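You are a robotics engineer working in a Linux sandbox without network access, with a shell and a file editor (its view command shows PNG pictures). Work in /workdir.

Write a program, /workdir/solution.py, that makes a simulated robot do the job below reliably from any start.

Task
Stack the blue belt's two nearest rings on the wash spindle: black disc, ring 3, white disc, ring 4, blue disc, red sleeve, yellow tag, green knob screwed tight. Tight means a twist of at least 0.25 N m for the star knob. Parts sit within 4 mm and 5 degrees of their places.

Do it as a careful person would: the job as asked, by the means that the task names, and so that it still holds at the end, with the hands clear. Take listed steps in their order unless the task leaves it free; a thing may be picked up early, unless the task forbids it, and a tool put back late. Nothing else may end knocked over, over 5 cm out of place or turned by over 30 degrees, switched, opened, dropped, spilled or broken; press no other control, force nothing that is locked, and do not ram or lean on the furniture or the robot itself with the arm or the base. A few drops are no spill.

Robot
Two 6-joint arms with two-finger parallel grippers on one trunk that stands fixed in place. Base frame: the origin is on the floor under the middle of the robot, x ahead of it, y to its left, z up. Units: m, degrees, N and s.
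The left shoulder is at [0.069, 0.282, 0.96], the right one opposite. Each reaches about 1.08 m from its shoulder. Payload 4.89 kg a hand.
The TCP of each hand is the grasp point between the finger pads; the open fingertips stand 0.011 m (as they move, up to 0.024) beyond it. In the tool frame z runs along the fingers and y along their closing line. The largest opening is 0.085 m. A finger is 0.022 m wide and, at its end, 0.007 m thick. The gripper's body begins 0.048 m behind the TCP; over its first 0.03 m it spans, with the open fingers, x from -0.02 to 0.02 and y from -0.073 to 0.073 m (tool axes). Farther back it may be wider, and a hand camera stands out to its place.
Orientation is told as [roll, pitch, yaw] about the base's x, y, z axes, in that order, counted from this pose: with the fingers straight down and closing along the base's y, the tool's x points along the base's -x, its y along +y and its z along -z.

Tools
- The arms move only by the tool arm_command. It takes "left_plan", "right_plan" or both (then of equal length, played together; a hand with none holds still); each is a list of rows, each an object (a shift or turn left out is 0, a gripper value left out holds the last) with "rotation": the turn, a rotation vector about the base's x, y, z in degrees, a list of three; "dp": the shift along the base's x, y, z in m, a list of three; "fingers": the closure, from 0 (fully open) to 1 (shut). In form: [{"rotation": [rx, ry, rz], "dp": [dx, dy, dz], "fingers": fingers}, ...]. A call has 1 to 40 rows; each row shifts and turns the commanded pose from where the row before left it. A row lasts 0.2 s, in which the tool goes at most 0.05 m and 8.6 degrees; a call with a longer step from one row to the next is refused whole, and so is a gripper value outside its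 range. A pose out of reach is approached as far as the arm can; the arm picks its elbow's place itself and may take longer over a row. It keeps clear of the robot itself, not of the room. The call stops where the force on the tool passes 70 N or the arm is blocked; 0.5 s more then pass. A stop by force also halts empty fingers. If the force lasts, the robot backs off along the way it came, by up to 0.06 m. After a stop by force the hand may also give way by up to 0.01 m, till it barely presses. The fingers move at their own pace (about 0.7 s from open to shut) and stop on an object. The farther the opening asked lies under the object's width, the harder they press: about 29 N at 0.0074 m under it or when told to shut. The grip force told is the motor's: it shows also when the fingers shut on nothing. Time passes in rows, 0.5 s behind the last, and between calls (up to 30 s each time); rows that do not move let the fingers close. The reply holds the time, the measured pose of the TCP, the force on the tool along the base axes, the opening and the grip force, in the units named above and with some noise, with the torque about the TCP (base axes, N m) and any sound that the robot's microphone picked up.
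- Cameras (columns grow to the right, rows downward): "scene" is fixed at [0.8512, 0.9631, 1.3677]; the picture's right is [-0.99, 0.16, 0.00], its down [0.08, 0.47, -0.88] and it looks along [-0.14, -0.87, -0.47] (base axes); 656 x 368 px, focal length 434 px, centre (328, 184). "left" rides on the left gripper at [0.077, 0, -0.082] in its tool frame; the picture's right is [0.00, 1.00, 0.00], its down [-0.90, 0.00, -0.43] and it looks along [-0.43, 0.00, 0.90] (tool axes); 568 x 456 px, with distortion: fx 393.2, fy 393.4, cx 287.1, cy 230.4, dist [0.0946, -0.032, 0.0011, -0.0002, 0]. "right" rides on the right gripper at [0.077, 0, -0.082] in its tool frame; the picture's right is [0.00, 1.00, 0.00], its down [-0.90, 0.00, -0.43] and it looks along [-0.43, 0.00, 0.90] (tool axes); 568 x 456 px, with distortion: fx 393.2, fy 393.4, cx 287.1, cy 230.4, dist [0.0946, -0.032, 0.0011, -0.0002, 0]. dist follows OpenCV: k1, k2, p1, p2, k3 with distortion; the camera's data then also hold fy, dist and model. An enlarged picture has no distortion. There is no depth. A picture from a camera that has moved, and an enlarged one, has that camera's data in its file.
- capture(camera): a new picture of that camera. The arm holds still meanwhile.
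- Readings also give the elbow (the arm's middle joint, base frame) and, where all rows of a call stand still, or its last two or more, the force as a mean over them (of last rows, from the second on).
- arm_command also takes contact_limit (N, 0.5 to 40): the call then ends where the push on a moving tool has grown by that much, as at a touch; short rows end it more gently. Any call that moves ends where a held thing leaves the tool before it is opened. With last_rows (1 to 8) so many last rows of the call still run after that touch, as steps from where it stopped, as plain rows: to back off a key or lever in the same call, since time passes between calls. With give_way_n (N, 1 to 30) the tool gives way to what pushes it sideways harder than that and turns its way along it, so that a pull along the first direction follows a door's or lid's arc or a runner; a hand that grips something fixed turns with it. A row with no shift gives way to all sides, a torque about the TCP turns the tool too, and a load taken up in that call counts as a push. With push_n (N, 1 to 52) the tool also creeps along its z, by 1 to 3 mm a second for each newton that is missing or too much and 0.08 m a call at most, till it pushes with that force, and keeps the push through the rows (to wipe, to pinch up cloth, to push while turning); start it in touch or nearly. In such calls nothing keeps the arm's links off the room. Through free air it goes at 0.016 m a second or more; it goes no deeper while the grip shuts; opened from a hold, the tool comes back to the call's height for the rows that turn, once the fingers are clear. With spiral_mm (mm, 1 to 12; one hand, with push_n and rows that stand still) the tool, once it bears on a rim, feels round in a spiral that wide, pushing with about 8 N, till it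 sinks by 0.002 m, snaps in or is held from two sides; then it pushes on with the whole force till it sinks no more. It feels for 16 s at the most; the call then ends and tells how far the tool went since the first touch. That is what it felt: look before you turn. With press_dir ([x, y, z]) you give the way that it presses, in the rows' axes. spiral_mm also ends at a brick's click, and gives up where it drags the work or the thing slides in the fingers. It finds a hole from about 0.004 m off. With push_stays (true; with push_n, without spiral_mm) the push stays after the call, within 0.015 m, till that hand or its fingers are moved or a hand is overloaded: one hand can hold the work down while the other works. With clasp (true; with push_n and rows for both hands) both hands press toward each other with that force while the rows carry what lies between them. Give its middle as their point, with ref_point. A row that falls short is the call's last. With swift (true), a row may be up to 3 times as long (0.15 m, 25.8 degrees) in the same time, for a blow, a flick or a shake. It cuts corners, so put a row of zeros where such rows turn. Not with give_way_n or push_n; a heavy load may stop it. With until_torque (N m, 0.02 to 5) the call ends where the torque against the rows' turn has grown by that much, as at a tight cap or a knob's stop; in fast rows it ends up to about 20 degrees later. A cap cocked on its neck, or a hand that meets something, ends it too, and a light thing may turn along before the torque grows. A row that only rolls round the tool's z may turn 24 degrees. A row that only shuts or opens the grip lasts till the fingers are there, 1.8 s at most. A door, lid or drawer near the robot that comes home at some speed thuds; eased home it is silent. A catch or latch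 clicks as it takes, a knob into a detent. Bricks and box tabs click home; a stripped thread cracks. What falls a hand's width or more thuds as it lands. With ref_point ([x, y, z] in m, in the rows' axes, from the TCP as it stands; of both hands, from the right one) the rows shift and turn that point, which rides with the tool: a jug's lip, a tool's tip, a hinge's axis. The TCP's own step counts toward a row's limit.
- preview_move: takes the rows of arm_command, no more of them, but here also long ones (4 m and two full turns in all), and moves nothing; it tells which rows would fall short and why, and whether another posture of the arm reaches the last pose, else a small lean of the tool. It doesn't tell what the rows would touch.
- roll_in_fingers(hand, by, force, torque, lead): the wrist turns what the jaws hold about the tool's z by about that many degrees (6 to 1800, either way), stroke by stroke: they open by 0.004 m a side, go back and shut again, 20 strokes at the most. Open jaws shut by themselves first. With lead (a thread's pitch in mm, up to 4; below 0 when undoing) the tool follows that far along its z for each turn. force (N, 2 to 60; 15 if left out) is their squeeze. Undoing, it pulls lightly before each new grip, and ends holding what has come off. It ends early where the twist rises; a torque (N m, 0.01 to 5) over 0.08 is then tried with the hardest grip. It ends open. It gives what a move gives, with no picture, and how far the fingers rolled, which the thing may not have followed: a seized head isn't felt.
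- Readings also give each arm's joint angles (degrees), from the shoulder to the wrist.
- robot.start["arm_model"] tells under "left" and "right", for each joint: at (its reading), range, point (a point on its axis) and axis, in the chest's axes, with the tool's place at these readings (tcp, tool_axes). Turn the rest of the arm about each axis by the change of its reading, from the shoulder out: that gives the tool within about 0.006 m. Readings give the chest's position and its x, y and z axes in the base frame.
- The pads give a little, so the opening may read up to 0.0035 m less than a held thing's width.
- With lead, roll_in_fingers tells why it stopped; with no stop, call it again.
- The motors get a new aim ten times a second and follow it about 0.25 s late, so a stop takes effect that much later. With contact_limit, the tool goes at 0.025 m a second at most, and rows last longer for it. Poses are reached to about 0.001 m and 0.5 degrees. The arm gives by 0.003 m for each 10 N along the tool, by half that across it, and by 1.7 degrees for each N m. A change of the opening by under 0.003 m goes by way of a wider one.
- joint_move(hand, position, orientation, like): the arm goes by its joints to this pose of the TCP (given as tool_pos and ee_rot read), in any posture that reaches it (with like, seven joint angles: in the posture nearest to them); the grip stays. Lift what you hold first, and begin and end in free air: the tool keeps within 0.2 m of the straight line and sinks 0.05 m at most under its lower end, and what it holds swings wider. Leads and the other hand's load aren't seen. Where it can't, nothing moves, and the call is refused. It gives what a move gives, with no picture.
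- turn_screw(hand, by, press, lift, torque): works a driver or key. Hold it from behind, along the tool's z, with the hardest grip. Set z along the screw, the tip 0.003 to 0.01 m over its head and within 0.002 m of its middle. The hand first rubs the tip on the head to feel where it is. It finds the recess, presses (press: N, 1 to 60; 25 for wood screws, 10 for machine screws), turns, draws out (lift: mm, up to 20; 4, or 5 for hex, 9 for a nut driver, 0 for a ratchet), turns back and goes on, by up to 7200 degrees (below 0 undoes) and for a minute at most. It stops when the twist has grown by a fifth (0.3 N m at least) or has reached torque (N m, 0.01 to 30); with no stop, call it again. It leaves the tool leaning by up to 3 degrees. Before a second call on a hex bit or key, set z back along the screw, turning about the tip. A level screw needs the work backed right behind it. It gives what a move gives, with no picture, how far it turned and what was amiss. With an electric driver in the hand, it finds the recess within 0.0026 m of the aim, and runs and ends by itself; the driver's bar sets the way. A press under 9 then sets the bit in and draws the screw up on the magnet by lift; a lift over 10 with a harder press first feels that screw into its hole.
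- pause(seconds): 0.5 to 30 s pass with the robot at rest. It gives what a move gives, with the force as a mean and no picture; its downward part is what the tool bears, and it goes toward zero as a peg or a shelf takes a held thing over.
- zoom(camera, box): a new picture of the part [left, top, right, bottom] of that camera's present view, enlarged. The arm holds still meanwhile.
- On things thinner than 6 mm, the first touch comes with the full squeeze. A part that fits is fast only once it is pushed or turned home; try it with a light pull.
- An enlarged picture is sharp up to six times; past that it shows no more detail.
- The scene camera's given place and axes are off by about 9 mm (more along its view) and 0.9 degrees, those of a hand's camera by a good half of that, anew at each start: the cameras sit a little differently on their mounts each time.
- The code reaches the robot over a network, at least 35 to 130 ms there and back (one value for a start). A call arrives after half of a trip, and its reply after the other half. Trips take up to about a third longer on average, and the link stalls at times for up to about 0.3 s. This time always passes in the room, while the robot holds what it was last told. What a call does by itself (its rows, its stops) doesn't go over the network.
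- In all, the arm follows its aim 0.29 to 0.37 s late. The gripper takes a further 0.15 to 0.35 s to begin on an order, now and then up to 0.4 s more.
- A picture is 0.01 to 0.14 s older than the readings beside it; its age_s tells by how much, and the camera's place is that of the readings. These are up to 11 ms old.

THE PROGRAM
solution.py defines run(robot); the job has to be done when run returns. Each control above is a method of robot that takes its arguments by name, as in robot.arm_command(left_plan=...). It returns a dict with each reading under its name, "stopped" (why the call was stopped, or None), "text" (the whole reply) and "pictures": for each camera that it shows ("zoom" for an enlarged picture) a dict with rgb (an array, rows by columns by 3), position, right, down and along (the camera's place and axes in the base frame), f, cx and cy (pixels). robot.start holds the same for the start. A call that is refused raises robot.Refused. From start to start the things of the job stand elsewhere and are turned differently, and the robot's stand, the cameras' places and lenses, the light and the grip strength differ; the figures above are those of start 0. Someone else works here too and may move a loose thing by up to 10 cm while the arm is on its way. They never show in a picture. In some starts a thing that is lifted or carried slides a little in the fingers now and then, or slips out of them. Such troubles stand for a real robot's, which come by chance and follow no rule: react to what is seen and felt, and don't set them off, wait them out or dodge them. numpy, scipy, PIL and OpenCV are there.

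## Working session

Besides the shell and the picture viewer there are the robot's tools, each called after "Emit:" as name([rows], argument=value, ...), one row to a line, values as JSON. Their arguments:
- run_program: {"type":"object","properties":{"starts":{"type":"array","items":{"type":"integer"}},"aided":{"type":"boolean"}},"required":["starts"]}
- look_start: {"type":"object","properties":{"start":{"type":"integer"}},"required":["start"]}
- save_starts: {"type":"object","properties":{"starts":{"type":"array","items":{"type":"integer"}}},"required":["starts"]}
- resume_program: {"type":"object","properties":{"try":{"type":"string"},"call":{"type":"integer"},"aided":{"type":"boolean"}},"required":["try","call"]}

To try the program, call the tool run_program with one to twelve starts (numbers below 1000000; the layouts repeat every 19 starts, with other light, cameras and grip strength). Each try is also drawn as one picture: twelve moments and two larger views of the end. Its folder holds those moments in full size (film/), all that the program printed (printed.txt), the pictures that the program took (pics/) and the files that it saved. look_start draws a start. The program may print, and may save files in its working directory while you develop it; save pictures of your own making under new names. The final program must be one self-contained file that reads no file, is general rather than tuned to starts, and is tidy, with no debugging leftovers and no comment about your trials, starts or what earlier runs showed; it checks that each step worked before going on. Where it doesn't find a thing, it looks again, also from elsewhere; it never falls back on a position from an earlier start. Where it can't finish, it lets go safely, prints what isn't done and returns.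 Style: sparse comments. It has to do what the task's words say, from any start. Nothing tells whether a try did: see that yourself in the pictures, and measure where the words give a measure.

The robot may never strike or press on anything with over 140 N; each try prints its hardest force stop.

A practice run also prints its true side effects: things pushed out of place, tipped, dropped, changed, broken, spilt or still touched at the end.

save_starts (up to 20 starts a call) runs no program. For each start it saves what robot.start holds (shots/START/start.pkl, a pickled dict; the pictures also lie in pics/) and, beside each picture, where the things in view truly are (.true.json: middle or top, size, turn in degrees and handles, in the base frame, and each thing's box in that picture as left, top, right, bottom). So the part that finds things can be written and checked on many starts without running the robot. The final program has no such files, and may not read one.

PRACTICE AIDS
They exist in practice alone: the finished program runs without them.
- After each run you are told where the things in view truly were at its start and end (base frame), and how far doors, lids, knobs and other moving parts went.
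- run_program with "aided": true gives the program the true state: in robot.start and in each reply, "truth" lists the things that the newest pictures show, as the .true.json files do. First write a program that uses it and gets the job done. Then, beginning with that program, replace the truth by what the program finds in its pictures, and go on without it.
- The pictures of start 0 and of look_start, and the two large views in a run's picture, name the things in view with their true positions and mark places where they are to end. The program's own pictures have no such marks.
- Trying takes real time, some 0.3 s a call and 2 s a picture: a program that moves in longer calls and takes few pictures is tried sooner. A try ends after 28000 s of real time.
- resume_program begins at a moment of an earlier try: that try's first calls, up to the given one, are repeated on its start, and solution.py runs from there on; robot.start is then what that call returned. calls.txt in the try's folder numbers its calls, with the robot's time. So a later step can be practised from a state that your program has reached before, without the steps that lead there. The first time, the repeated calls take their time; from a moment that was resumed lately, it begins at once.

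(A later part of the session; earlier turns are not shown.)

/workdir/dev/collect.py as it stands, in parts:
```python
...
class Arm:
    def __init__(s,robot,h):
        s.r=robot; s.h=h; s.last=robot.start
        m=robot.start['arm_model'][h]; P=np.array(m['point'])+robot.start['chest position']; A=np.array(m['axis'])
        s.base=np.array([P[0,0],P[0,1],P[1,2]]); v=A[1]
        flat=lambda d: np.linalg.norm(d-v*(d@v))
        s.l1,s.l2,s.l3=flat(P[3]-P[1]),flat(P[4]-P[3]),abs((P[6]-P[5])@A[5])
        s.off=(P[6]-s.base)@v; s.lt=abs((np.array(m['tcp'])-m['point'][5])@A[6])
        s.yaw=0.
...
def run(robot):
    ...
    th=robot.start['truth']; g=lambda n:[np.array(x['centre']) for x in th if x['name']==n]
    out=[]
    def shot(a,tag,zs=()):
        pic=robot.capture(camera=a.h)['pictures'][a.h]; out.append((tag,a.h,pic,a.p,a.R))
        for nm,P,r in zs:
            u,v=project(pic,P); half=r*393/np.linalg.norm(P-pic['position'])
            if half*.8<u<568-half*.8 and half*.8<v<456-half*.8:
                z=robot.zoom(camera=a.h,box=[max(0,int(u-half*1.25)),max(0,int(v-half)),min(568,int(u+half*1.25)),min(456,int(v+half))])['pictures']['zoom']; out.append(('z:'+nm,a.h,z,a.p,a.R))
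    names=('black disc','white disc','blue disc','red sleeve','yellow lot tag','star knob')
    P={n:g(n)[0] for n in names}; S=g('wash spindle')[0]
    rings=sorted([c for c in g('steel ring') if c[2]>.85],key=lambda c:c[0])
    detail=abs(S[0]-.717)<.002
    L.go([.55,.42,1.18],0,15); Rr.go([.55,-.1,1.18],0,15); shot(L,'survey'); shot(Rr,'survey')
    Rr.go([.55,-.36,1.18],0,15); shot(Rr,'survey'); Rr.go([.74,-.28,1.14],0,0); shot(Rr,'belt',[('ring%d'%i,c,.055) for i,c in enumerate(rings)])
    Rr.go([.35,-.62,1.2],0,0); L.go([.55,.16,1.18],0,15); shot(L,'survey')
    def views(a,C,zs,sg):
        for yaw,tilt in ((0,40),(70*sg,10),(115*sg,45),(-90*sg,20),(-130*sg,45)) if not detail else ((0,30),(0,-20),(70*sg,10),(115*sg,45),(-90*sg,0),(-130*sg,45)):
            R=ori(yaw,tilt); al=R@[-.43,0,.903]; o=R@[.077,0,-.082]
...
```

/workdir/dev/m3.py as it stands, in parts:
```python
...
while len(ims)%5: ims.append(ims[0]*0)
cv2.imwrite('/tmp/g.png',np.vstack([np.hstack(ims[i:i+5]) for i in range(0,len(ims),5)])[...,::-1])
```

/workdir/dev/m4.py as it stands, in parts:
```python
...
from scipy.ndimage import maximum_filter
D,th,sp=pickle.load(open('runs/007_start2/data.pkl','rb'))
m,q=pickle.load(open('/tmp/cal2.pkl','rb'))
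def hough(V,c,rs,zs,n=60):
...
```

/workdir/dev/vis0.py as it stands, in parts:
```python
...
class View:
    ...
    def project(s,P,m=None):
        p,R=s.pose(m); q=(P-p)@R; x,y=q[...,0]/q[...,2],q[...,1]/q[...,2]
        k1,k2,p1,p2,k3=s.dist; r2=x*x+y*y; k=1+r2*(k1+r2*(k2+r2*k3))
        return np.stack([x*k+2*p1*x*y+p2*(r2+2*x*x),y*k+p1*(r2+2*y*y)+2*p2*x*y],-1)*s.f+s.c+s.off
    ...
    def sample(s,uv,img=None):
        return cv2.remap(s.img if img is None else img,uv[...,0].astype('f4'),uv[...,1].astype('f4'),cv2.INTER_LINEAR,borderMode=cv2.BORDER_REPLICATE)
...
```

```bash
cd /workdir; cat > dev/m5.py <<'EOF'
import sys; sys.path.insert(0,'dev')
from vis0 import *
D,th,sp=pickle.load(open('runs/007_start2/data.pkl','rb'))
m,q=pickle.load(open('/tmp/cal2.pkl','rb'))
V=[(t,h,View(pic,m[h])) for t,h,pic,p,R in D if t in('survey','belt','cal')]
print([(i,t,h,v.p0.round(2)) for i,(t,h,v) in enumerate(V) if h=='right'])
def top(v,z,x0=.72,x1=1.12,y0=-.42,y1=.12,sc=1150):
    X,Y=np.meshgrid(np.arange(x0,x1,1/sc),np.arange(y1,y0,-1/sc)); im=v.sample(v.project(np.stack([X,Y,0*X+z],-1)),v.rgb); o=im.copy()
    for x in np.arange(np.ceil(x0*20),x1*20): c=int((x/20-x0)*sc); cv2.line(o,(c,0),(c,9999),(0,255,0)); cv2.putText(im,'%.2f'%(x/20),(c,12),0,.35,(255,0,0))
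    for y in np.arange(np.ceil(y0*20),y1*20): c=int((y1-y/20)*sc); cv2.line(o,(0,c),(9999,c),(0,255,0)); cv2.putText(im,'%.2f'%(y/20),(0,c),0,.35,(255,0,0))
    return cv2.addWeighted(im,.8,o,.2,0)
R=[v for t,h,v in V if h=='right']
cv2.imwrite('/tmp/g.png',np.hstack([top(R[1],.88),top(R[2],.88),top(R[5],.88),top(R[-1],.88)])[...,::-1])
EOF
python3 dev/m5.py
```

```text
[(1, 'survey', 'right', array([ 0.5 , -0.1 ,  1.28])), (2, 'survey', 'right', array([ 0.5 , -0.36,  1.28])), (3, 'belt', 'right', array([ 0.67, -0.28,  1.22])), (11, 'cal', 'right', array([ 0.69, -0.12,  1.11])), (12, 'cal', 'right', array([ 0.53, -0.08,  1.05])), (13, 'cal', 'right', array([ 0.73, -0.  ,  1.09])), (14, 'cal', 'right', array([ 0.72, -0.17,  1.11])), (15, 'cal', 'right', array([ 0.76, -0.2 ,  1.08])), (16, 'cal', 'right', array([0.69, 0.  , 1.11]))]
```

View /tmp/g.png

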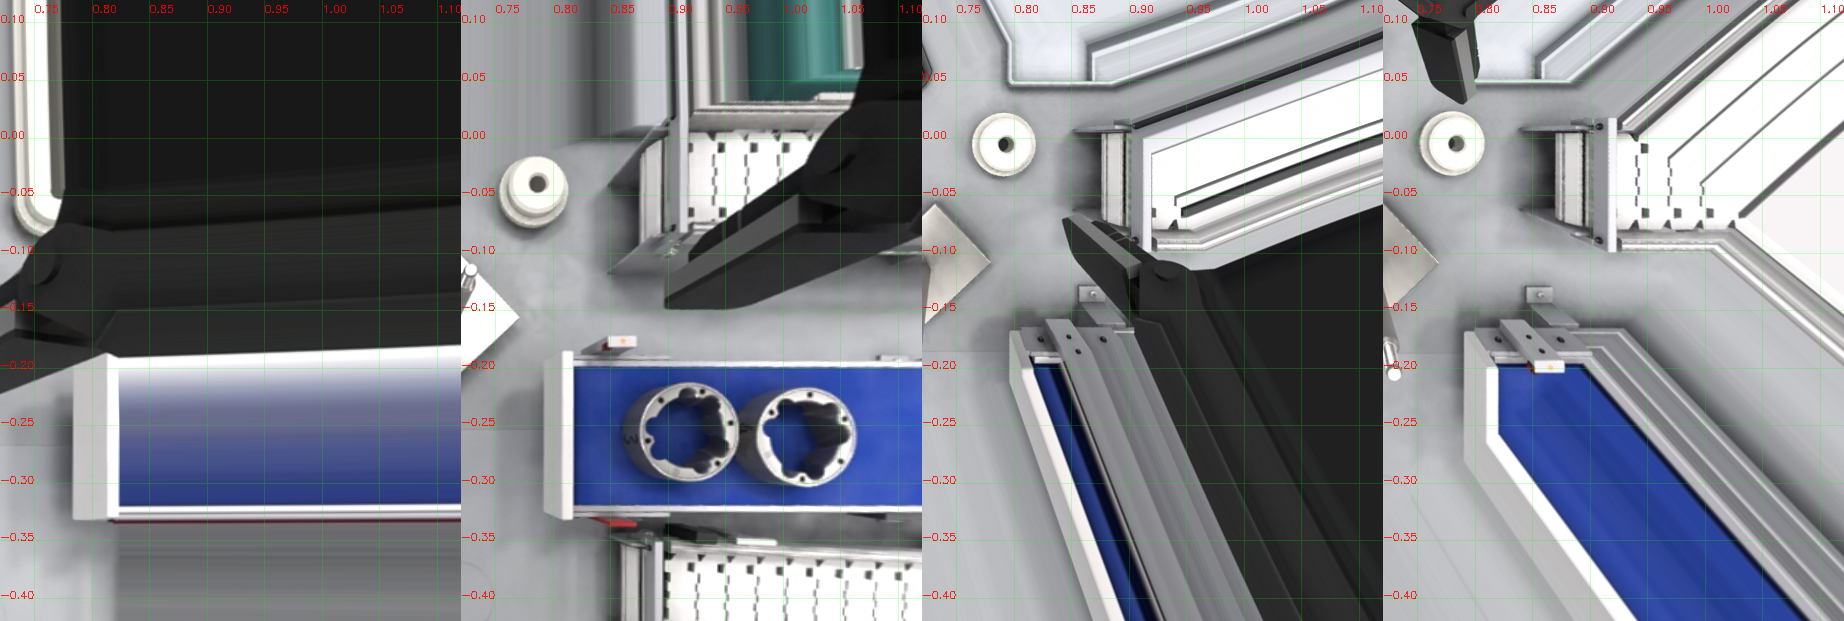

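```bash
mkdir -p /workdir/src; cd /workdir; cat > src/a_shapes.py <<'EOF'
"""Stacks discs, rings, sleeve and tag on the wash spindle and screws the star knob tight."""
from functools import lru_cache
from itertools import product

import cv2
import numpy as np
from scipy.optimize import least_squares
from scipy.spatial import Delaunay
from scipy.spatial.transform import Rotation

MM = 0.001
UP = np.array([0.0, 0.0, 1.0])
FINGERS_DOWN = np.diag([-1.0, 1.0, -1.0])
FULL_OPENING = 0.085
USUAL_BENCH_HEIGHT = 0.8
BELT_HEIGHT = 80 * MM
SPINDLE_HEIGHT = 149 * MM
PLATE = np.array([59.7, 44.7, 19.3]) * MM


class Retry(Exception):
    """A step failed in a way that another attempt may mend."""


class GiveUp(Exception):
    """The job cannot be finished."""


def unit(v):
    return v / np.linalg.norm(v, axis=-1, keepdims=True)


def turn(rotvec):
    return Rotation.from_rotvec(rotvec).as_matrix()


def rotvec(matrix):
    return Rotation.from_matrix(matrix).as_rotvec()


def spin(degrees):
    c, s = np.cos(np.radians(degrees)), np.sin(np.radians(degrees))
    return np.array([[c, -s, 0], [s, c, 0], [0, 0, 1]])


def attitude(yaw, tilt):
    """Tool axes. A positive tilt raises the camera's side; the fingers then point to yaw + 180."""
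    return spin(yaw) @ turn([0, np.radians(tilt), 0]) @ FINGERS_DOWN


def apart(a, b):
    return float(np.hypot(a[0] - b[0], a[1] - b[1]))


def slant(axis):
    return float(np.degrees(np.arccos(np.clip(axis[2], -1, 1))))


def circle(radius, z, count):
    a = np.linspace(0, 2 * np.pi, count, endpoint=False)
    return (np.c_[radius * np.cos(a), radius * np.sin(a), np.full(count, z)],
            np.c_[-np.sin(a), np.cos(a), np.zeros(count)])


def plate_outline(count):
    along = np.linspace(-0.95, 0.95, count)
    points, tangents = [], []
    for axis, side in product((0, 1), (-1, 1)):
        edge = np.tile([side, side, 1.0], (count, 1))
        edge[:, axis] = along
        points.append(edge * PLATE)
        tangents.append(np.tile(np.eye(3)[axis], (count, 1)))
    return np.vstack(points), np.vstack(tangents)


class Shape:
    """A turned part in mm: visible rims (r, z) and solid walls (r, z0, z1, bore)."""

    def __init__(self, rims, walls, colour=None, width=0, finger_height=0, plate=False):
        self.rims, self.walls = np.array(rims) * MM, np.array(walls) * MM
        self.colour, self.plate = colour, plate
        self.width, self.finger_height = width * MM, finger_height * MM
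        self.radius, self.height = self.walls[:, 0].max(), self.walls[:, 2].max()

    def hides(self, points, eye):
        ray = eye - points
        rise = np.where(abs(ray[:, 2]) < 1e-6, 1e-6, ray[:, 2])
        nearest = -(points * ray)[:, :2].sum(1) / ((ray[:, :2] ** 2).sum(1) + 1e-12)
        hidden = np.zeros(len(points), bool)
        for radius, low, high, bore in self.walls:
            ends = (np.array([[low + 0.4 * MM], [high - 0.4 * MM]]) - points[:, 2]) / rise
            t0, t1 = np.maximum(ends.min(0), 0), ends.max(0)
            r0, r1, least = (np.linalg.norm((points + ray * t[:, None])[:, :2], axis=1)
                             for t in (t0, t1, np.clip(nearest, t0, np.maximum(t0, t1))))
            hidden |= (t1 > t0) & (least < radius - 0.5 * MM) & (np.maximum(r0, r1) > bore + 0.5 * MM)
        return hidden

    def edges(self, eye):
        """Points and tangents of the edges seen from eye, in the part's own axes."""
        curves = [circle(r, z, int(24 + r * 1400)) for r, z in self.rims]
        for radius, low, high, _ in self.walls:
            if high - low > 15 * MM and np.hypot(*eye[:2]) > 1.5 * radius:
                z = np.arange(low + 2 * MM, high - MM, 3 * MM)
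                for side in (-1, 1):
                    a = np.arctan2(eye[1], eye[0]) + side * np.arccos(radius / np.hypot(*eye[:2]))
                    curves.append((np.outer(z, UP) + [radius * np.cos(a), radius * np.sin(a), 0],
                                   np.tile(UP, (len(z), 1))))
        if self.plate:
            curves.append(plate_outline(30))
        points, tangents = map(np.vstack, zip(*curves))
        seen = ~self.hides(points, eye)
        return points[seen], tangents[seen]

    def hull(self):
        return np.vstack([circle(r, z, 20)[0] for r, low, high, _ in self.walls for z in (low, high)])


RING = Shape([(40, 25.7), (38, 26), (40, 0.3)], [(40, 0, 26, 29)], "steel", 80, 7)
SHAPES = {
    "black disc": Shape([(8.5, 18), (25.2, 18), (28, 15.2), (35, 6), (35, 0), (8.4, 0)],
                        [(35, 0, 6, 8.4), (28, 6, 15, 8.4), (25, 15, 18, 8.4)], "black", 56, 7.3),
    "ring 3": RING,
    "white disc": Shape([(10.5, 30), (8.4, 28), (25.2, 30), (28, 27.2), (35, 18), (35, 12), (8.4, 2)],
                        [(28, 0, 12, 8.4), (35, 12, 18, 8.4), (28, 18, 27, 8.4), (25, 27, 30, 10.5)],
                        "white", 56, 19.3),
    "ring 4": RING,
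    "blue disc": Shape([(8.4, 32), (19.7, 31.4), (35, 18), (35, 12), (20, 18), (8.4, 2)],
                       [(28, 0, 12, 8.4), (35, 12, 18, 8.4), (20, 18, 31.5, 8.4)], "blue", 40, 20),
    "red sleeve": Shape([(10, 20), (8.4, 18.5), (13.9, 20), (13.9, 0), (8.4, 1.5)],
                        [(14, 0, 20, 8.4)], "red", 28, 4),
    "yellow tag": Shape([(8.4, 10), (23.9, 10), (23.9, 0), (8.4, 0)], [(24, 0, 10, 8.4)], "yellow", 48, 1.8),
    "green knob": Shape([(5.3, 22), (17.4, 22), (19.8, 10)], [(20, 0, 10, 5), (17.4, 10, 22, 5)], "green", 39.5, 5),
}
SEATS = dict(zip(SHAPES, np.array([20, 26, 40, 58, 72, 104, 124, 134]) * MM))
RINGS = ("ring 3", "ring 4")
KNOB = "green knob"
BENCH_PARTS = [name for name in SHAPES if name not in RINGS]


@lru_cache(None)
def spindle_shape(stacked=()):
    rims = [(4, 149), (5, 147.6), (7.9, 127.5), (8, 20)]
    walls = [(7.9, 20, 127.5, 0), (4.9, 127.5, 148, 0)]
    for name in stacked:
        seat = SEATS[name] / MM
        rims += [(r, z + seat) for r, z in SHAPES[name].rims / MM if r > 12]
        walls += [(r, low + seat, high + seat, bore) for r, low, high, bore in SHAPES[name].walls / MM]
    return Shape(rims, walls, plate=True)


def fingertip(opening):
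    """How far the fingertips stand beyond the TCP; the linkage carries them forward as they shut."""
    return 0.011 + 0.93 * (np.sqrt(0.057 ** 2 - (opening / 2 - 0.0047) ** 2) - 0.0427)


def finger_boxes(opening):
    y, z = opening / 2, fingertip(opening)
    boxes = [((-0.011, y, z - 0.038), (0.011, y + 0.0075, z)),
             ((-0.011, y + 0.007, z - 0.04), (0.011, y + 0.015, z - 0.007)),
             ((-0.016, y + 0.001, z - 0.058), (0.016, y + 0.031, z - 0.038))]
    return [np.array(box) * [1, side, 1] for box in boxes for side in (-1, 1)]


@lru_cache(None)
def hand_balls(opening_mm):
    """The hand as balls (x, y, z, radius) in tool axes; the fingers' have no radius."""
    balls = []
    for low, high in finger_boxes(opening_mm * MM):
        balls += [(*p, 0) for p in product(*(np.linspace(a, b, int(abs(b - a) / 0.011) + 2) for a, b in zip(low, high)))]
    balls += [(0, y, z, 0.018) for y in np.linspace(-0.056, 0.056, 9) for z in (-0.064, -0.085)]
    balls += [(-0.042, y, z, 0.015) for y in (-0.008, 0.008) for z in (-0.094, -0.112)]
    balls += [(0.082, 0, -0.1, 0.019), (0.055, 0, -0.116, 0.01), (0, 0, -0.125, 0.042), (0, 0, -0.16, 0.042)]
    balls += [(0, 0, z, 0.05) for z in (-0.2, -0.242, -0.27)]
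    return np.array(balls)
EOF
cat > src/b_vision.py <<'EOF'
class View:
    """A hand camera's picture; its pose follows the arm's present estimate of the camera's mount."""

    def __init__(self, picture, arm):
        self.arm, self.rgb = arm, picture["rgb"]
        self.tool_pos, self.tool_rot, self.opening = arm.pos, arm.rot, arm.opening
        self.given_pos = np.array(picture["position"], float)
        self.given_rot = turn(rotvec(np.column_stack([picture[k] for k in ("right", "down", "along")])))
        self.focal = np.array([picture["f"], picture.get("fy", picture["f"])])
        self.centre = np.array([picture["cx"], picture["cy"]])
        self.distortion = picture.get("dist", np.zeros(5))
        self.image = cv2.GaussianBlur(np.sqrt(self.rgb.astype(np.float32) / 255 + 0.01), (0, 0), 0.7)
        self.mask_fingers()

    def pose(self, mount=None):
        mount = self.arm.mount if mount is None else mount
        return self.given_pos + self.given_rot @ mount[:3], self.given_rot @ turn(mount[3:])

    def project(self, points, mount=None):
        pos, rot = self.pose(mount)
        q = (points - pos) @ rot
        depth = np.maximum(q[..., 2], 0.005)
        x, y = np.clip(q[..., 0] / depth, -1.3, 1.3), np.clip(q[..., 1] / depth, -1.1, 1.1)
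        k1, k2, p1, p2, k3 = self.distortion
        r2 = x * x + y * y
        k = 1 + r2 * (k1 + r2 * (k2 + r2 * k3))
        return np.stack([x * k + 2 * p1 * x * y + p2 * (r2 + 2 * x * x),
                         y * k + p1 * (r2 + 2 * y * y) + 2 * p2 * x * y], -1) * self.focal + self.centre

    def mask_fingers(self):
        self.free = np.zeros(self.rgb.shape[:2], np.uint8)
        self.free[3:-3, 3:-3] = 1
        for low, high in finger_boxes(self.opening):
            corners = np.array(list(product(*zip(low, high))))
            self.mask(self.tool_pos + corners @ self.tool_rot.T, 3 if self.arm.calibrated else 25)

    def mask(self, points, margin):
        outline = cv2.convexHull(self.project(points).round().astype(np.int32))
        cv2.fillConvexPoly(self.free, outline, 0)
        cv2.polylines(self.free, [outline], True, 0, 2 * margin)

    def sample(self, pixels, image=None):
        grid = pixels.astype(np.float32).reshape(len(pixels), -1, 2)
        values = cv2.remap(self.image if image is None else image, grid, None, cv2.INTER_LINEAR)
        return values.reshape(pixels.shape[:-1] + values.shape[2:])

    def sees(self, points):
        return self.sample(self.project(points), self.free) > 0

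    def covers(self, shape, pos):
        return self.sees(pos + shape.hull()).mean()

    def pixel_size(self, point):
        pos, rot = self.pose()
        return max((point - pos) @ rot[:, 2], 0.05) / self.focal[0]

    def colour(self, points):
        points = points[self.sees(points)]
        if len(points) < 6:
            return None
        return np.median(self.sample(self.project(points), self.rgb), axis=0) + 4.0

    def flatten(self, centre, half, step):
        """The level square round centre as if seen from above: pixels to sample and their x, y."""
        offsets = np.arange(-round(half / step), round(half / step) + 1) * step
        x, y = np.meshgrid(centre[0] + offsets, centre[1] + offsets)
        return self.project(np.dstack([x, y, np.full_like(x, centre[2])])), x, y


def edge_field(view, centre, half, step):
    """Edge strength on a level plane as cosine and sine of twice the edge's direction."""
    pixels, x, y = view.flatten(centre, half, step)
    blur = 0.5 * step / view.pixel_size(centre)
    image = cv2.GaussianBlur(view.image, (0, 0), blur) if blur > 0.7 else view.image
    flat = view.sample(pixels, image)
    gx, gy = cv2.Sobel(flat, -1, 1, 0, scale=0.125), cv2.Sobel(flat, -1, 0, 1, scale=0.125)
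    power = (gx * gx + gy * gy).sum(2) + 1e-10
    weight = view.sample(pixels, view.free) / (np.sqrt(power) * (np.sqrt(power) + 0.02))
    return ((gx * gx - gy * gy).sum(2) * weight, (2 * gx * gy).sum(2) * weight), x, y


def correlate(field, points, tangents, step):
    reach = int(abs(points[:, :2]).max() / step) + 3
    cells = (points[:, :2] / step).round().astype(int) + reach
    total = 0
    for part, weight in zip(field, (tangents[:, 1] ** 2 - tangents[:, 0] ** 2, -2 * tangents[:, 0] * tangents[:, 1])):
        kernel = np.zeros((2 * reach + 1,) * 2, np.float32)
        np.add.at(kernel, (cells[:, 1], cells[:, 0]), weight / len(points))
        total = total + cv2.filter2D(part, -1, kernel, borderType=cv2.BORDER_CONSTANT)
    return total


def scan(view, shape, centre, reach, count=1, yaws=range(0, 180, 4)):
    """The best places (score, position, axes) for an upright shape within reach of centre."""
    step = 1.4 * MM if reach > 0.05 else max(0.6 * MM, view.pixel_size(centre))
    if shape.plate:
        field, x, y = edge_field(view, centre + UP * PLATE[2], reach + 0.08, step)
        points, tangents = plate_outline(100)
        score, yaw = np.full(x.shape, -1.0), np.zeros(x.shape)
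        for angle in yaws:
            trial = correlate(field, points @ spin(angle).T, tangents @ spin(angle).T, step)
            yaw[trial > score] = angle
            score = np.maximum(score, trial)
    else:
        rims = [(r, z) for r, z in shape.rims if z > 3 * MM]
        score = 0
        for r, z in rims:
            field, x, y = edge_field(view, centre + UP * z, reach + shape.radius + 3 * MM, step)
            score = score + correlate(field, *circle(r, 0, 240), step) / len(rims)
        yaw = np.zeros(x.shape)
    score[np.maximum(abs(x - centre[0]), abs(y - centre[1])) > reach] = -1
    found = []
    for _ in range(count):
        best = np.unravel_index(score.argmax(), score.shape)
        found.append((score[best], np.array([x[best], y[best], centre[2]]), spin(yaw[best])))
        score[np.hypot(x - x[best], y - y[best]) < 0.02] = -1
    return found


def trace(view, points, tangents, width):
    """For each model point the nearest strong edge across it: pixel, normal, offset and strength."""
    pixels = view.project(points)
    along = unit(view.project(points + 1e-4 * tangents) - pixels + 1e-9)
    normal = along[:, ::-1] * [1, -1]
    offsets = np.arange(-width - 1, width + 1.01, 0.5)
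    line = pixels[:, None] + normal[:, None] * offsets[:, None]
    profile = sum(view.sample(line + along[:, None] * k) for k in (-1, 0, 1)) / 3
    slope = np.linalg.norm(profile[:, 2:] - profile[:, :-2], axis=2)
    before, here, after, offsets = slope[:, :-2], slope[:, 1:-1], slope[:, 2:], offsets[2:-2]
    peaks = here * ((here >= before) & (here >= after))
    i = np.argmax(peaks / (peaks + 0.03) * np.exp(-0.5 * (offsets / width) ** 2), axis=1)
    k = np.arange(len(i))
    bend = np.minimum(before[k, i] - 2 * here[k, i] + after[k, i], -1e-6)
    offset = offsets[i] + 0.25 * np.clip((before[k, i] - after[k, i]) / bend, -1, 1)
    return pixels, normal, offset, peaks[k, i]


class Sight:
    """A fitted pose; support is the share of the expected edges that the picture bears out."""

    def __init__(self, pos, rot, support=0.0):
        self.pos, self.rot, self.support = pos, rot, support


def fit(view, shape, pos, rot, slack, basis=np.eye(3), widths=(3, 2, 2, 1.5, 1.5)):
    """Fits the shape's edges. slack: how far it may shift (mm) along and turn (degrees) about basis."""
    sigma = np.r_[np.array(slack[:3]) * MM, np.radians(slack[3:])] + 1e-7
    origin = pos + rot[:, 2] * (0 if shape.plate else shape.height / 2)
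    delta = np.zeros(6)

    def posed(d):
        twist = turn(basis @ d[3:])
        return origin + basis @ d[:3] + twist @ (pos - origin), twist @ rot

    for width in widths:
        p, r = posed(delta)
        local, tangents = shape.edges((view.pose()[0] - p) @ r)
        seen = view.sees(p + local @ r.T)
        if seen.sum() < 30:
            return Sight(pos, rot)
        local, tangents = local[seen], tangents[seen]
        pixels, normal, offset, strength = trace(view, p + local @ r.T, tangents @ r.T, width)
        moved = [posed(delta + 1e-5 * e) for e in np.eye(6)]
        jacobian = np.column_stack([((view.project(q + local @ s.T) - pixels) * normal).sum(1) for q, s in moved]) / 1e-5
        change = np.zeros(6)
        for _ in range(4):
            weight = strength / (strength + 0.02) / (1 + ((offset - jacobian @ change) / (0.3 * width)) ** 2) ** 2
            change = np.linalg.solve(jacobian.T * weight @ jacobian + np.diag(sigma ** -2),
                                     jacobian.T @ (weight * offset) - delta / sigma ** 2)
        delta += change
    tolerance = max(0.7, 0.35 * MM / view.pixel_size(pos))
    borne = (abs(offset - jacobian @ change) < tolerance) & (strength > 0.012)
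    return Sight(*posed(delta), borne.sum() / max(len(borne), 0.5 * len(seen)))


def colour_name(rgb):
    hue, saturation, _ = cv2.cvtColor(np.float32([[rgb / rgb.max()]]), cv2.COLOR_RGB2HSV)[0, 0]
    if saturation < 0.24:
        return "grey"
    return "red" if hue < 25 or hue > 320 else "yellow" if hue < 85 else "green" if hue < 175 else "blue"


def colour_matches(view, shape, sight):
    radius, _, top, bore = shape.walls[-1]
    face = view.colour(sight.pos + circle((radius + bore) / 2 + MM, top, 40)[0] @ sight.rot.T)
    around = view.colour(np.vstack([sight.pos + circle(shape.radius + d, 0, 40)[0] for d in (0.012, 0.022)]))
    if face is None or around is None:
        return False
    if shape.colour in ("black", "white"):
        return colour_name(face / around) == "grey" and (face.sum() > around.sum()) == (shape.colour == "white")
    if shape.colour == "steel":
        return colour_name(face) in ("grey", "blue", "yellow") and face.min() > 0.55 * face.max()
    return colour_name(face / around if colour_name(around) == "grey" else face) == shape.colour


def find(view, shape, centre, reach, yaws=range(0, 180, 4)):
    """All upright things of this shape within reach of centre, the best first."""
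    height = 0.3 if view.arm.calibrated else 10
    slack = (5, 5, height, 0, 0, 3 if shape.plate else 0)
    sights = []
    for score, pos, rot in scan(view, shape, centre, reach, 5 if reach > 0.05 else 1, yaws):
        if score > 0.1:
            sight = fit(view, shape, pos, rot, slack)
            if sight.support > 0.45 and (shape.plate or colour_matches(view, shape, sight)):
                sights.append(sight)
    return sorted(sights, key=lambda s: -s.support)
EOF
cat > dev/off.py <<'EOF'
import sys,glob,pickle,json,time
for f in sorted(glob.glob('/workdir/src/[a-y]_*.py')): exec(compile(open(f).read(),f,'exec'))
class FakeArm:
    def __init__(s,pos,rot,opening=.085,mount=None,side=''): s.pos,s.rot,s.opening=pos,rot,opening; s.mount=np.zeros(6) if mount is None else mount; s.calibrated=mount is not None; s.side=side
def rmat(rpy): return Rotation.from_euler('xyz',rpy,degrees=True).as_matrix()@FINGERS_DOWN
TN={'black disc':'black disc','white disc':'white disc','blue disc':'blue disc','red sleeve':'red sleeve','yellow tag':'yellow lot tag','green knob':'star knob','spindle':'wash spindle'}
def draw(view,shape,s,im=None,sc=2):
    if im is None: im=cv2.resize(view.rgb,None,fx=sc,fy=sc,interpolation=cv2.INTER_CUBIC)
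    P,T=shape.edges((view.pose()[0]-s.pos)@s.rot); P=s.pos+P@s.rot.T
    for (u,v),ok in zip(view.project(P),view.sees(P)): cv2.circle(im,(int((u+.5)*sc),int((v+.5)*sc)),1,(255,0,255) if ok else (0,160,255),-1)
    return im
EOF
cat > dev/t1.py <<'EOF'
exec(open('/workdir/dev/off.py').read())
t0=time.time()
good={};bad={}
for s in range(19):
    d=pickle.load(open(f'shots/{s}/start.pkl','rb')); th=json.load(open(f'shots/{s}/pics/000_scene.true.json'))['things']
    for h in('left','right'):
        v=View(d['pictures'][h],FakeArm(np.array(d[h+'_tool_pos']),rmat(d[h+'_ee_rot'])))
        c=np.r_[v.tool_pos[:2]+[.1,0],.8]
        for n in TN:
            sh=spindle_shape() if n=='spindle' else SHAPES[n]; T=np.array([x['centre'] for x in th if x['name']==TN[n]][0]); T[2]=.8
            cov=v.covers(sh,T); hit=False
            for sc,pos,rot in scan(v,sh,c,.3,5):
                if sc<.1: continue
                g=fit(v,sh,pos,rot,(5,5,10,0,0,3 if sh.plate else 0)); col=sh.plate or colour_matches(v,sh,g)
                if apart(g.pos,T)<.025: hit=True; good.setdefault(n,[]).append((round(g.support,2),round(float(sc),2),bool(col),s,round(cov,1)))
                elif col: bad.setdefault(n,[]).append((round(g.support,2),round(float(sc),2),s))
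            if cov>.9 and not hit: print('miss',s,h,n)
for n in TN:
    G=[g for g in good[n] if g[4]>.7]
    print(n,len(G),'median',np.median([g[0] for g in G]),'low',[tuple(map(float,g)) for g in sorted(G)[:4]],'colfail',[g[3] for g in G if not g[2]],'\n    false',[tuple(map(float,g)) for g in sorted(bad.get(n,[]))[::-1][:4]])
print(time.time()-t0)
EOF
python3 dev/t1.py
```

```text
black disc 14 median 0.74 low [(0.13, 0.25, 1.0, 12.0, 0.9), (0.14, 0.24, 1.0, 15.0, 1.0), (0.65, 0.63, 1.0, 11.0, 1.0), (0.66, 0.55, 1.0, 0.0, 1.0)] colfail [] 
    false [(0.41, 0.21, 7.0), (0.33, 0.23, 17.0), (0.32, 0.32, 1.0), (0.32, 0.2, 6.0)]
white disc 21 median 0.65 low [(0.14, 0.17, 1.0, 0.0, 0.8), (0.23, 0.27, 1.0, 14.0, 0.8), (0.23, 0.29, 0.0, 11.0, 1.0), (0.26, 0.28, 1.0, 13.0, 1.0)] colfail [11] 
    false [(0.36, 0.31, 9.0), (0.35, 0.32, 7.0), (0.34, 0.35, 2.0), (0.33, 0.32, 9.0)]
blue disc 16 median 0.84 low [(0.71, 0.69, 1.0, 12.0, 1.0), (0.75, 0.64, 1.0, 16.0, 1.0), (0.76, 0.76, 1.0, 11.0, 1.0), (0.78, 0.78, 1.0, 9.0, 1.0)] colfail [] 
    false [(0.38, 0.23, 1.0), (0.34, 0.19, 8.0), (0.31, 0.23, 13.0), (0.31, 0.2, 11.0)]
red sleeve 15 median 0.73 low [(0.53, 0.71, 1.0, 15.0, 1.0), (0.65, 0.79, 1.0, 13.0, 1.0), (0.66, 0.8, 1.0, 3.0, 1.0), (0.68, 0.69, 1.0, 11.0, 1.0)] colfail [] 
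    false [(0.23, 0.39, 12.0), (0.18, 0.45, 3.0)]
yellow tag 14 median 0.83 low [(0.68, 0.83, 1.0, 11.0, 1.0), (0.76, 0.84, 1.0, 0.0, 1.0), (0.76, 0.86, 1.0, 17.0, 1.0), (0.77, 0.86, 1.0, 7.0, 1.0)] colfail [] 
    false []
green knob 17 median 0.82 low [(0.58, 0.72, 1.0, 17.0, 1.0), (0.65, 0.73, 1.0, 11.0, 1.0), (0.73, 0.65, 1.0, 0.0, 1.0), (0.75, 0.7, 1.0, 15.0, 1.0)] colfail [] 
    false []
spindle 18 median 0.695 low [(0.18, 0.39, 1.0, 9.0, 1.0), (0.22, 0.38, 1.0, 9.0, 1.0), (0.36, 0.42, 1.0, 7.0, 1.0), (0.39, 0.4, 1.0, 18.0, 0.8)] colfail [] 
    false [(0.67, 0.68, 10.0), (0.67, 0.57, 3.0), (0.62, 0.6, 5.0), (0.6, 0.55, 3.0)]
124.6637237071991
```

```bash
cd /workdir; cat > dev/t2.py <<'EOF'
exec(open('/workdir/dev/off.py').read())
ims=[]
for s,n in ((10,'spindle'),(3,'spindle'),(9,'spindle'),(7,'spindle'),(12,'black disc'),(11,'white disc'),(13,'white disc')):
    d=pickle.load(open(f'shots/{s}/start.pkl','rb')); th=json.load(open(f'shots/{s}/pics/000_scene.true.json'))['things']
    for h in('left','right'):
        v=View(d['pictures'][h],FakeArm(np.array(d[h+'_tool_pos']),rmat(d[h+'_ee_rot'])))
        c=np.r_[v.tool_pos[:2]+[.1,0],.8]
        sh=spindle_shape() if n=='spindle' else SHAPES[n]; T=np.array([x['centre'] for x in th if x['name']==TN[n]][0]); T[2]=.8
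        im=None
        for sc,pos,rot in scan(v,sh,c,.3,5):
            g=fit(v,sh,pos,rot,(5,5,10,0,0,3 if sh.plate else 0))
            if g.support>.5 or apart(g.pos,T)<.025:
                print(s,h,n,round(float(sc),2),round(g.support,2),((g.pos-T)*1e3).round(1)); im=draw(v,sh,g,im,1)
        if im is not None: im[v.free==0]//=2; ims.append(cv2.resize(im,(426,342),interpolation=cv2.INTER_AREA))
while len(ims)%4: ims.append(ims[0]*0)
cv2.imwrite('/tmp/g.png',np.vstack([np.hstack(ims[i:i+4]) for i in range(0,len(ims),4)])[...,::-1])
EOF
python3 dev/t2.py
```

```text
10 left spindle 0.68 0.67 [247.  559.3   3.1]
10 right spindle 0.45 0.59 [-13.6  -4.7   2. ]
3 left spindle 0.57 0.67 [ 41.1 393.5  -5. ]
3 left spindle 0.56 0.59 [ 26.3 304.6   5.2]
3 left spindle 0.55 0.6 [ 20.8 393.5  -4.8]
3 left spindle 0.52 0.53 [ -6.1 304.5   5. ]
3 left spindle 0.51 0.54 [ 20.5 289.3  -3.6]
9 right spindle 0.78 0.68 [-1.6 -4.6  1.7]
9 right spindle 0.39 0.18 [  3.7 -23.8   4.6]
9 right spindle 0.38 0.22 [15.8  1.7  1.7]
7 right spindle 0.72 0.86 [ 4.  -0.1 -3.3]
7 right spindle 0.42 0.36 [-11.7 -16.5  -1.7]
12 left black disc 0.73 0.74 [ 90.1 114.6   2.1]
12 left black disc 0.68 0.77 [ -0.3  -2.1 -11.8]
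12 right black disc 0.63 0.84 [-5.3  1.9 -5.4]
12 right black disc 0.25 0.13 [-13.8 -19.5  -0.4]
11 left white disc 0.72 0.55 [-0.2 -4.9  5.7]
11 left white disc 0.66 0.51 [-118.9   14.9   -4.6]
11 right white disc 0.63 0.78 [1.4 3.5 4.9]
11 right white disc 0.29 0.23 [-6.7 -9.3  0.3]
13 left white disc 0.73 0.64 [ 3.2 -1.6  6.3]
13 left white disc 0.51 0.64 [-111.     4.6   -8.4]
13 right white disc 0.73 0.65 [ 2.4 -1.2 -8.3]
13 right white disc 0.28 0.26 [ -9.9 -21.1  -2.4]
```

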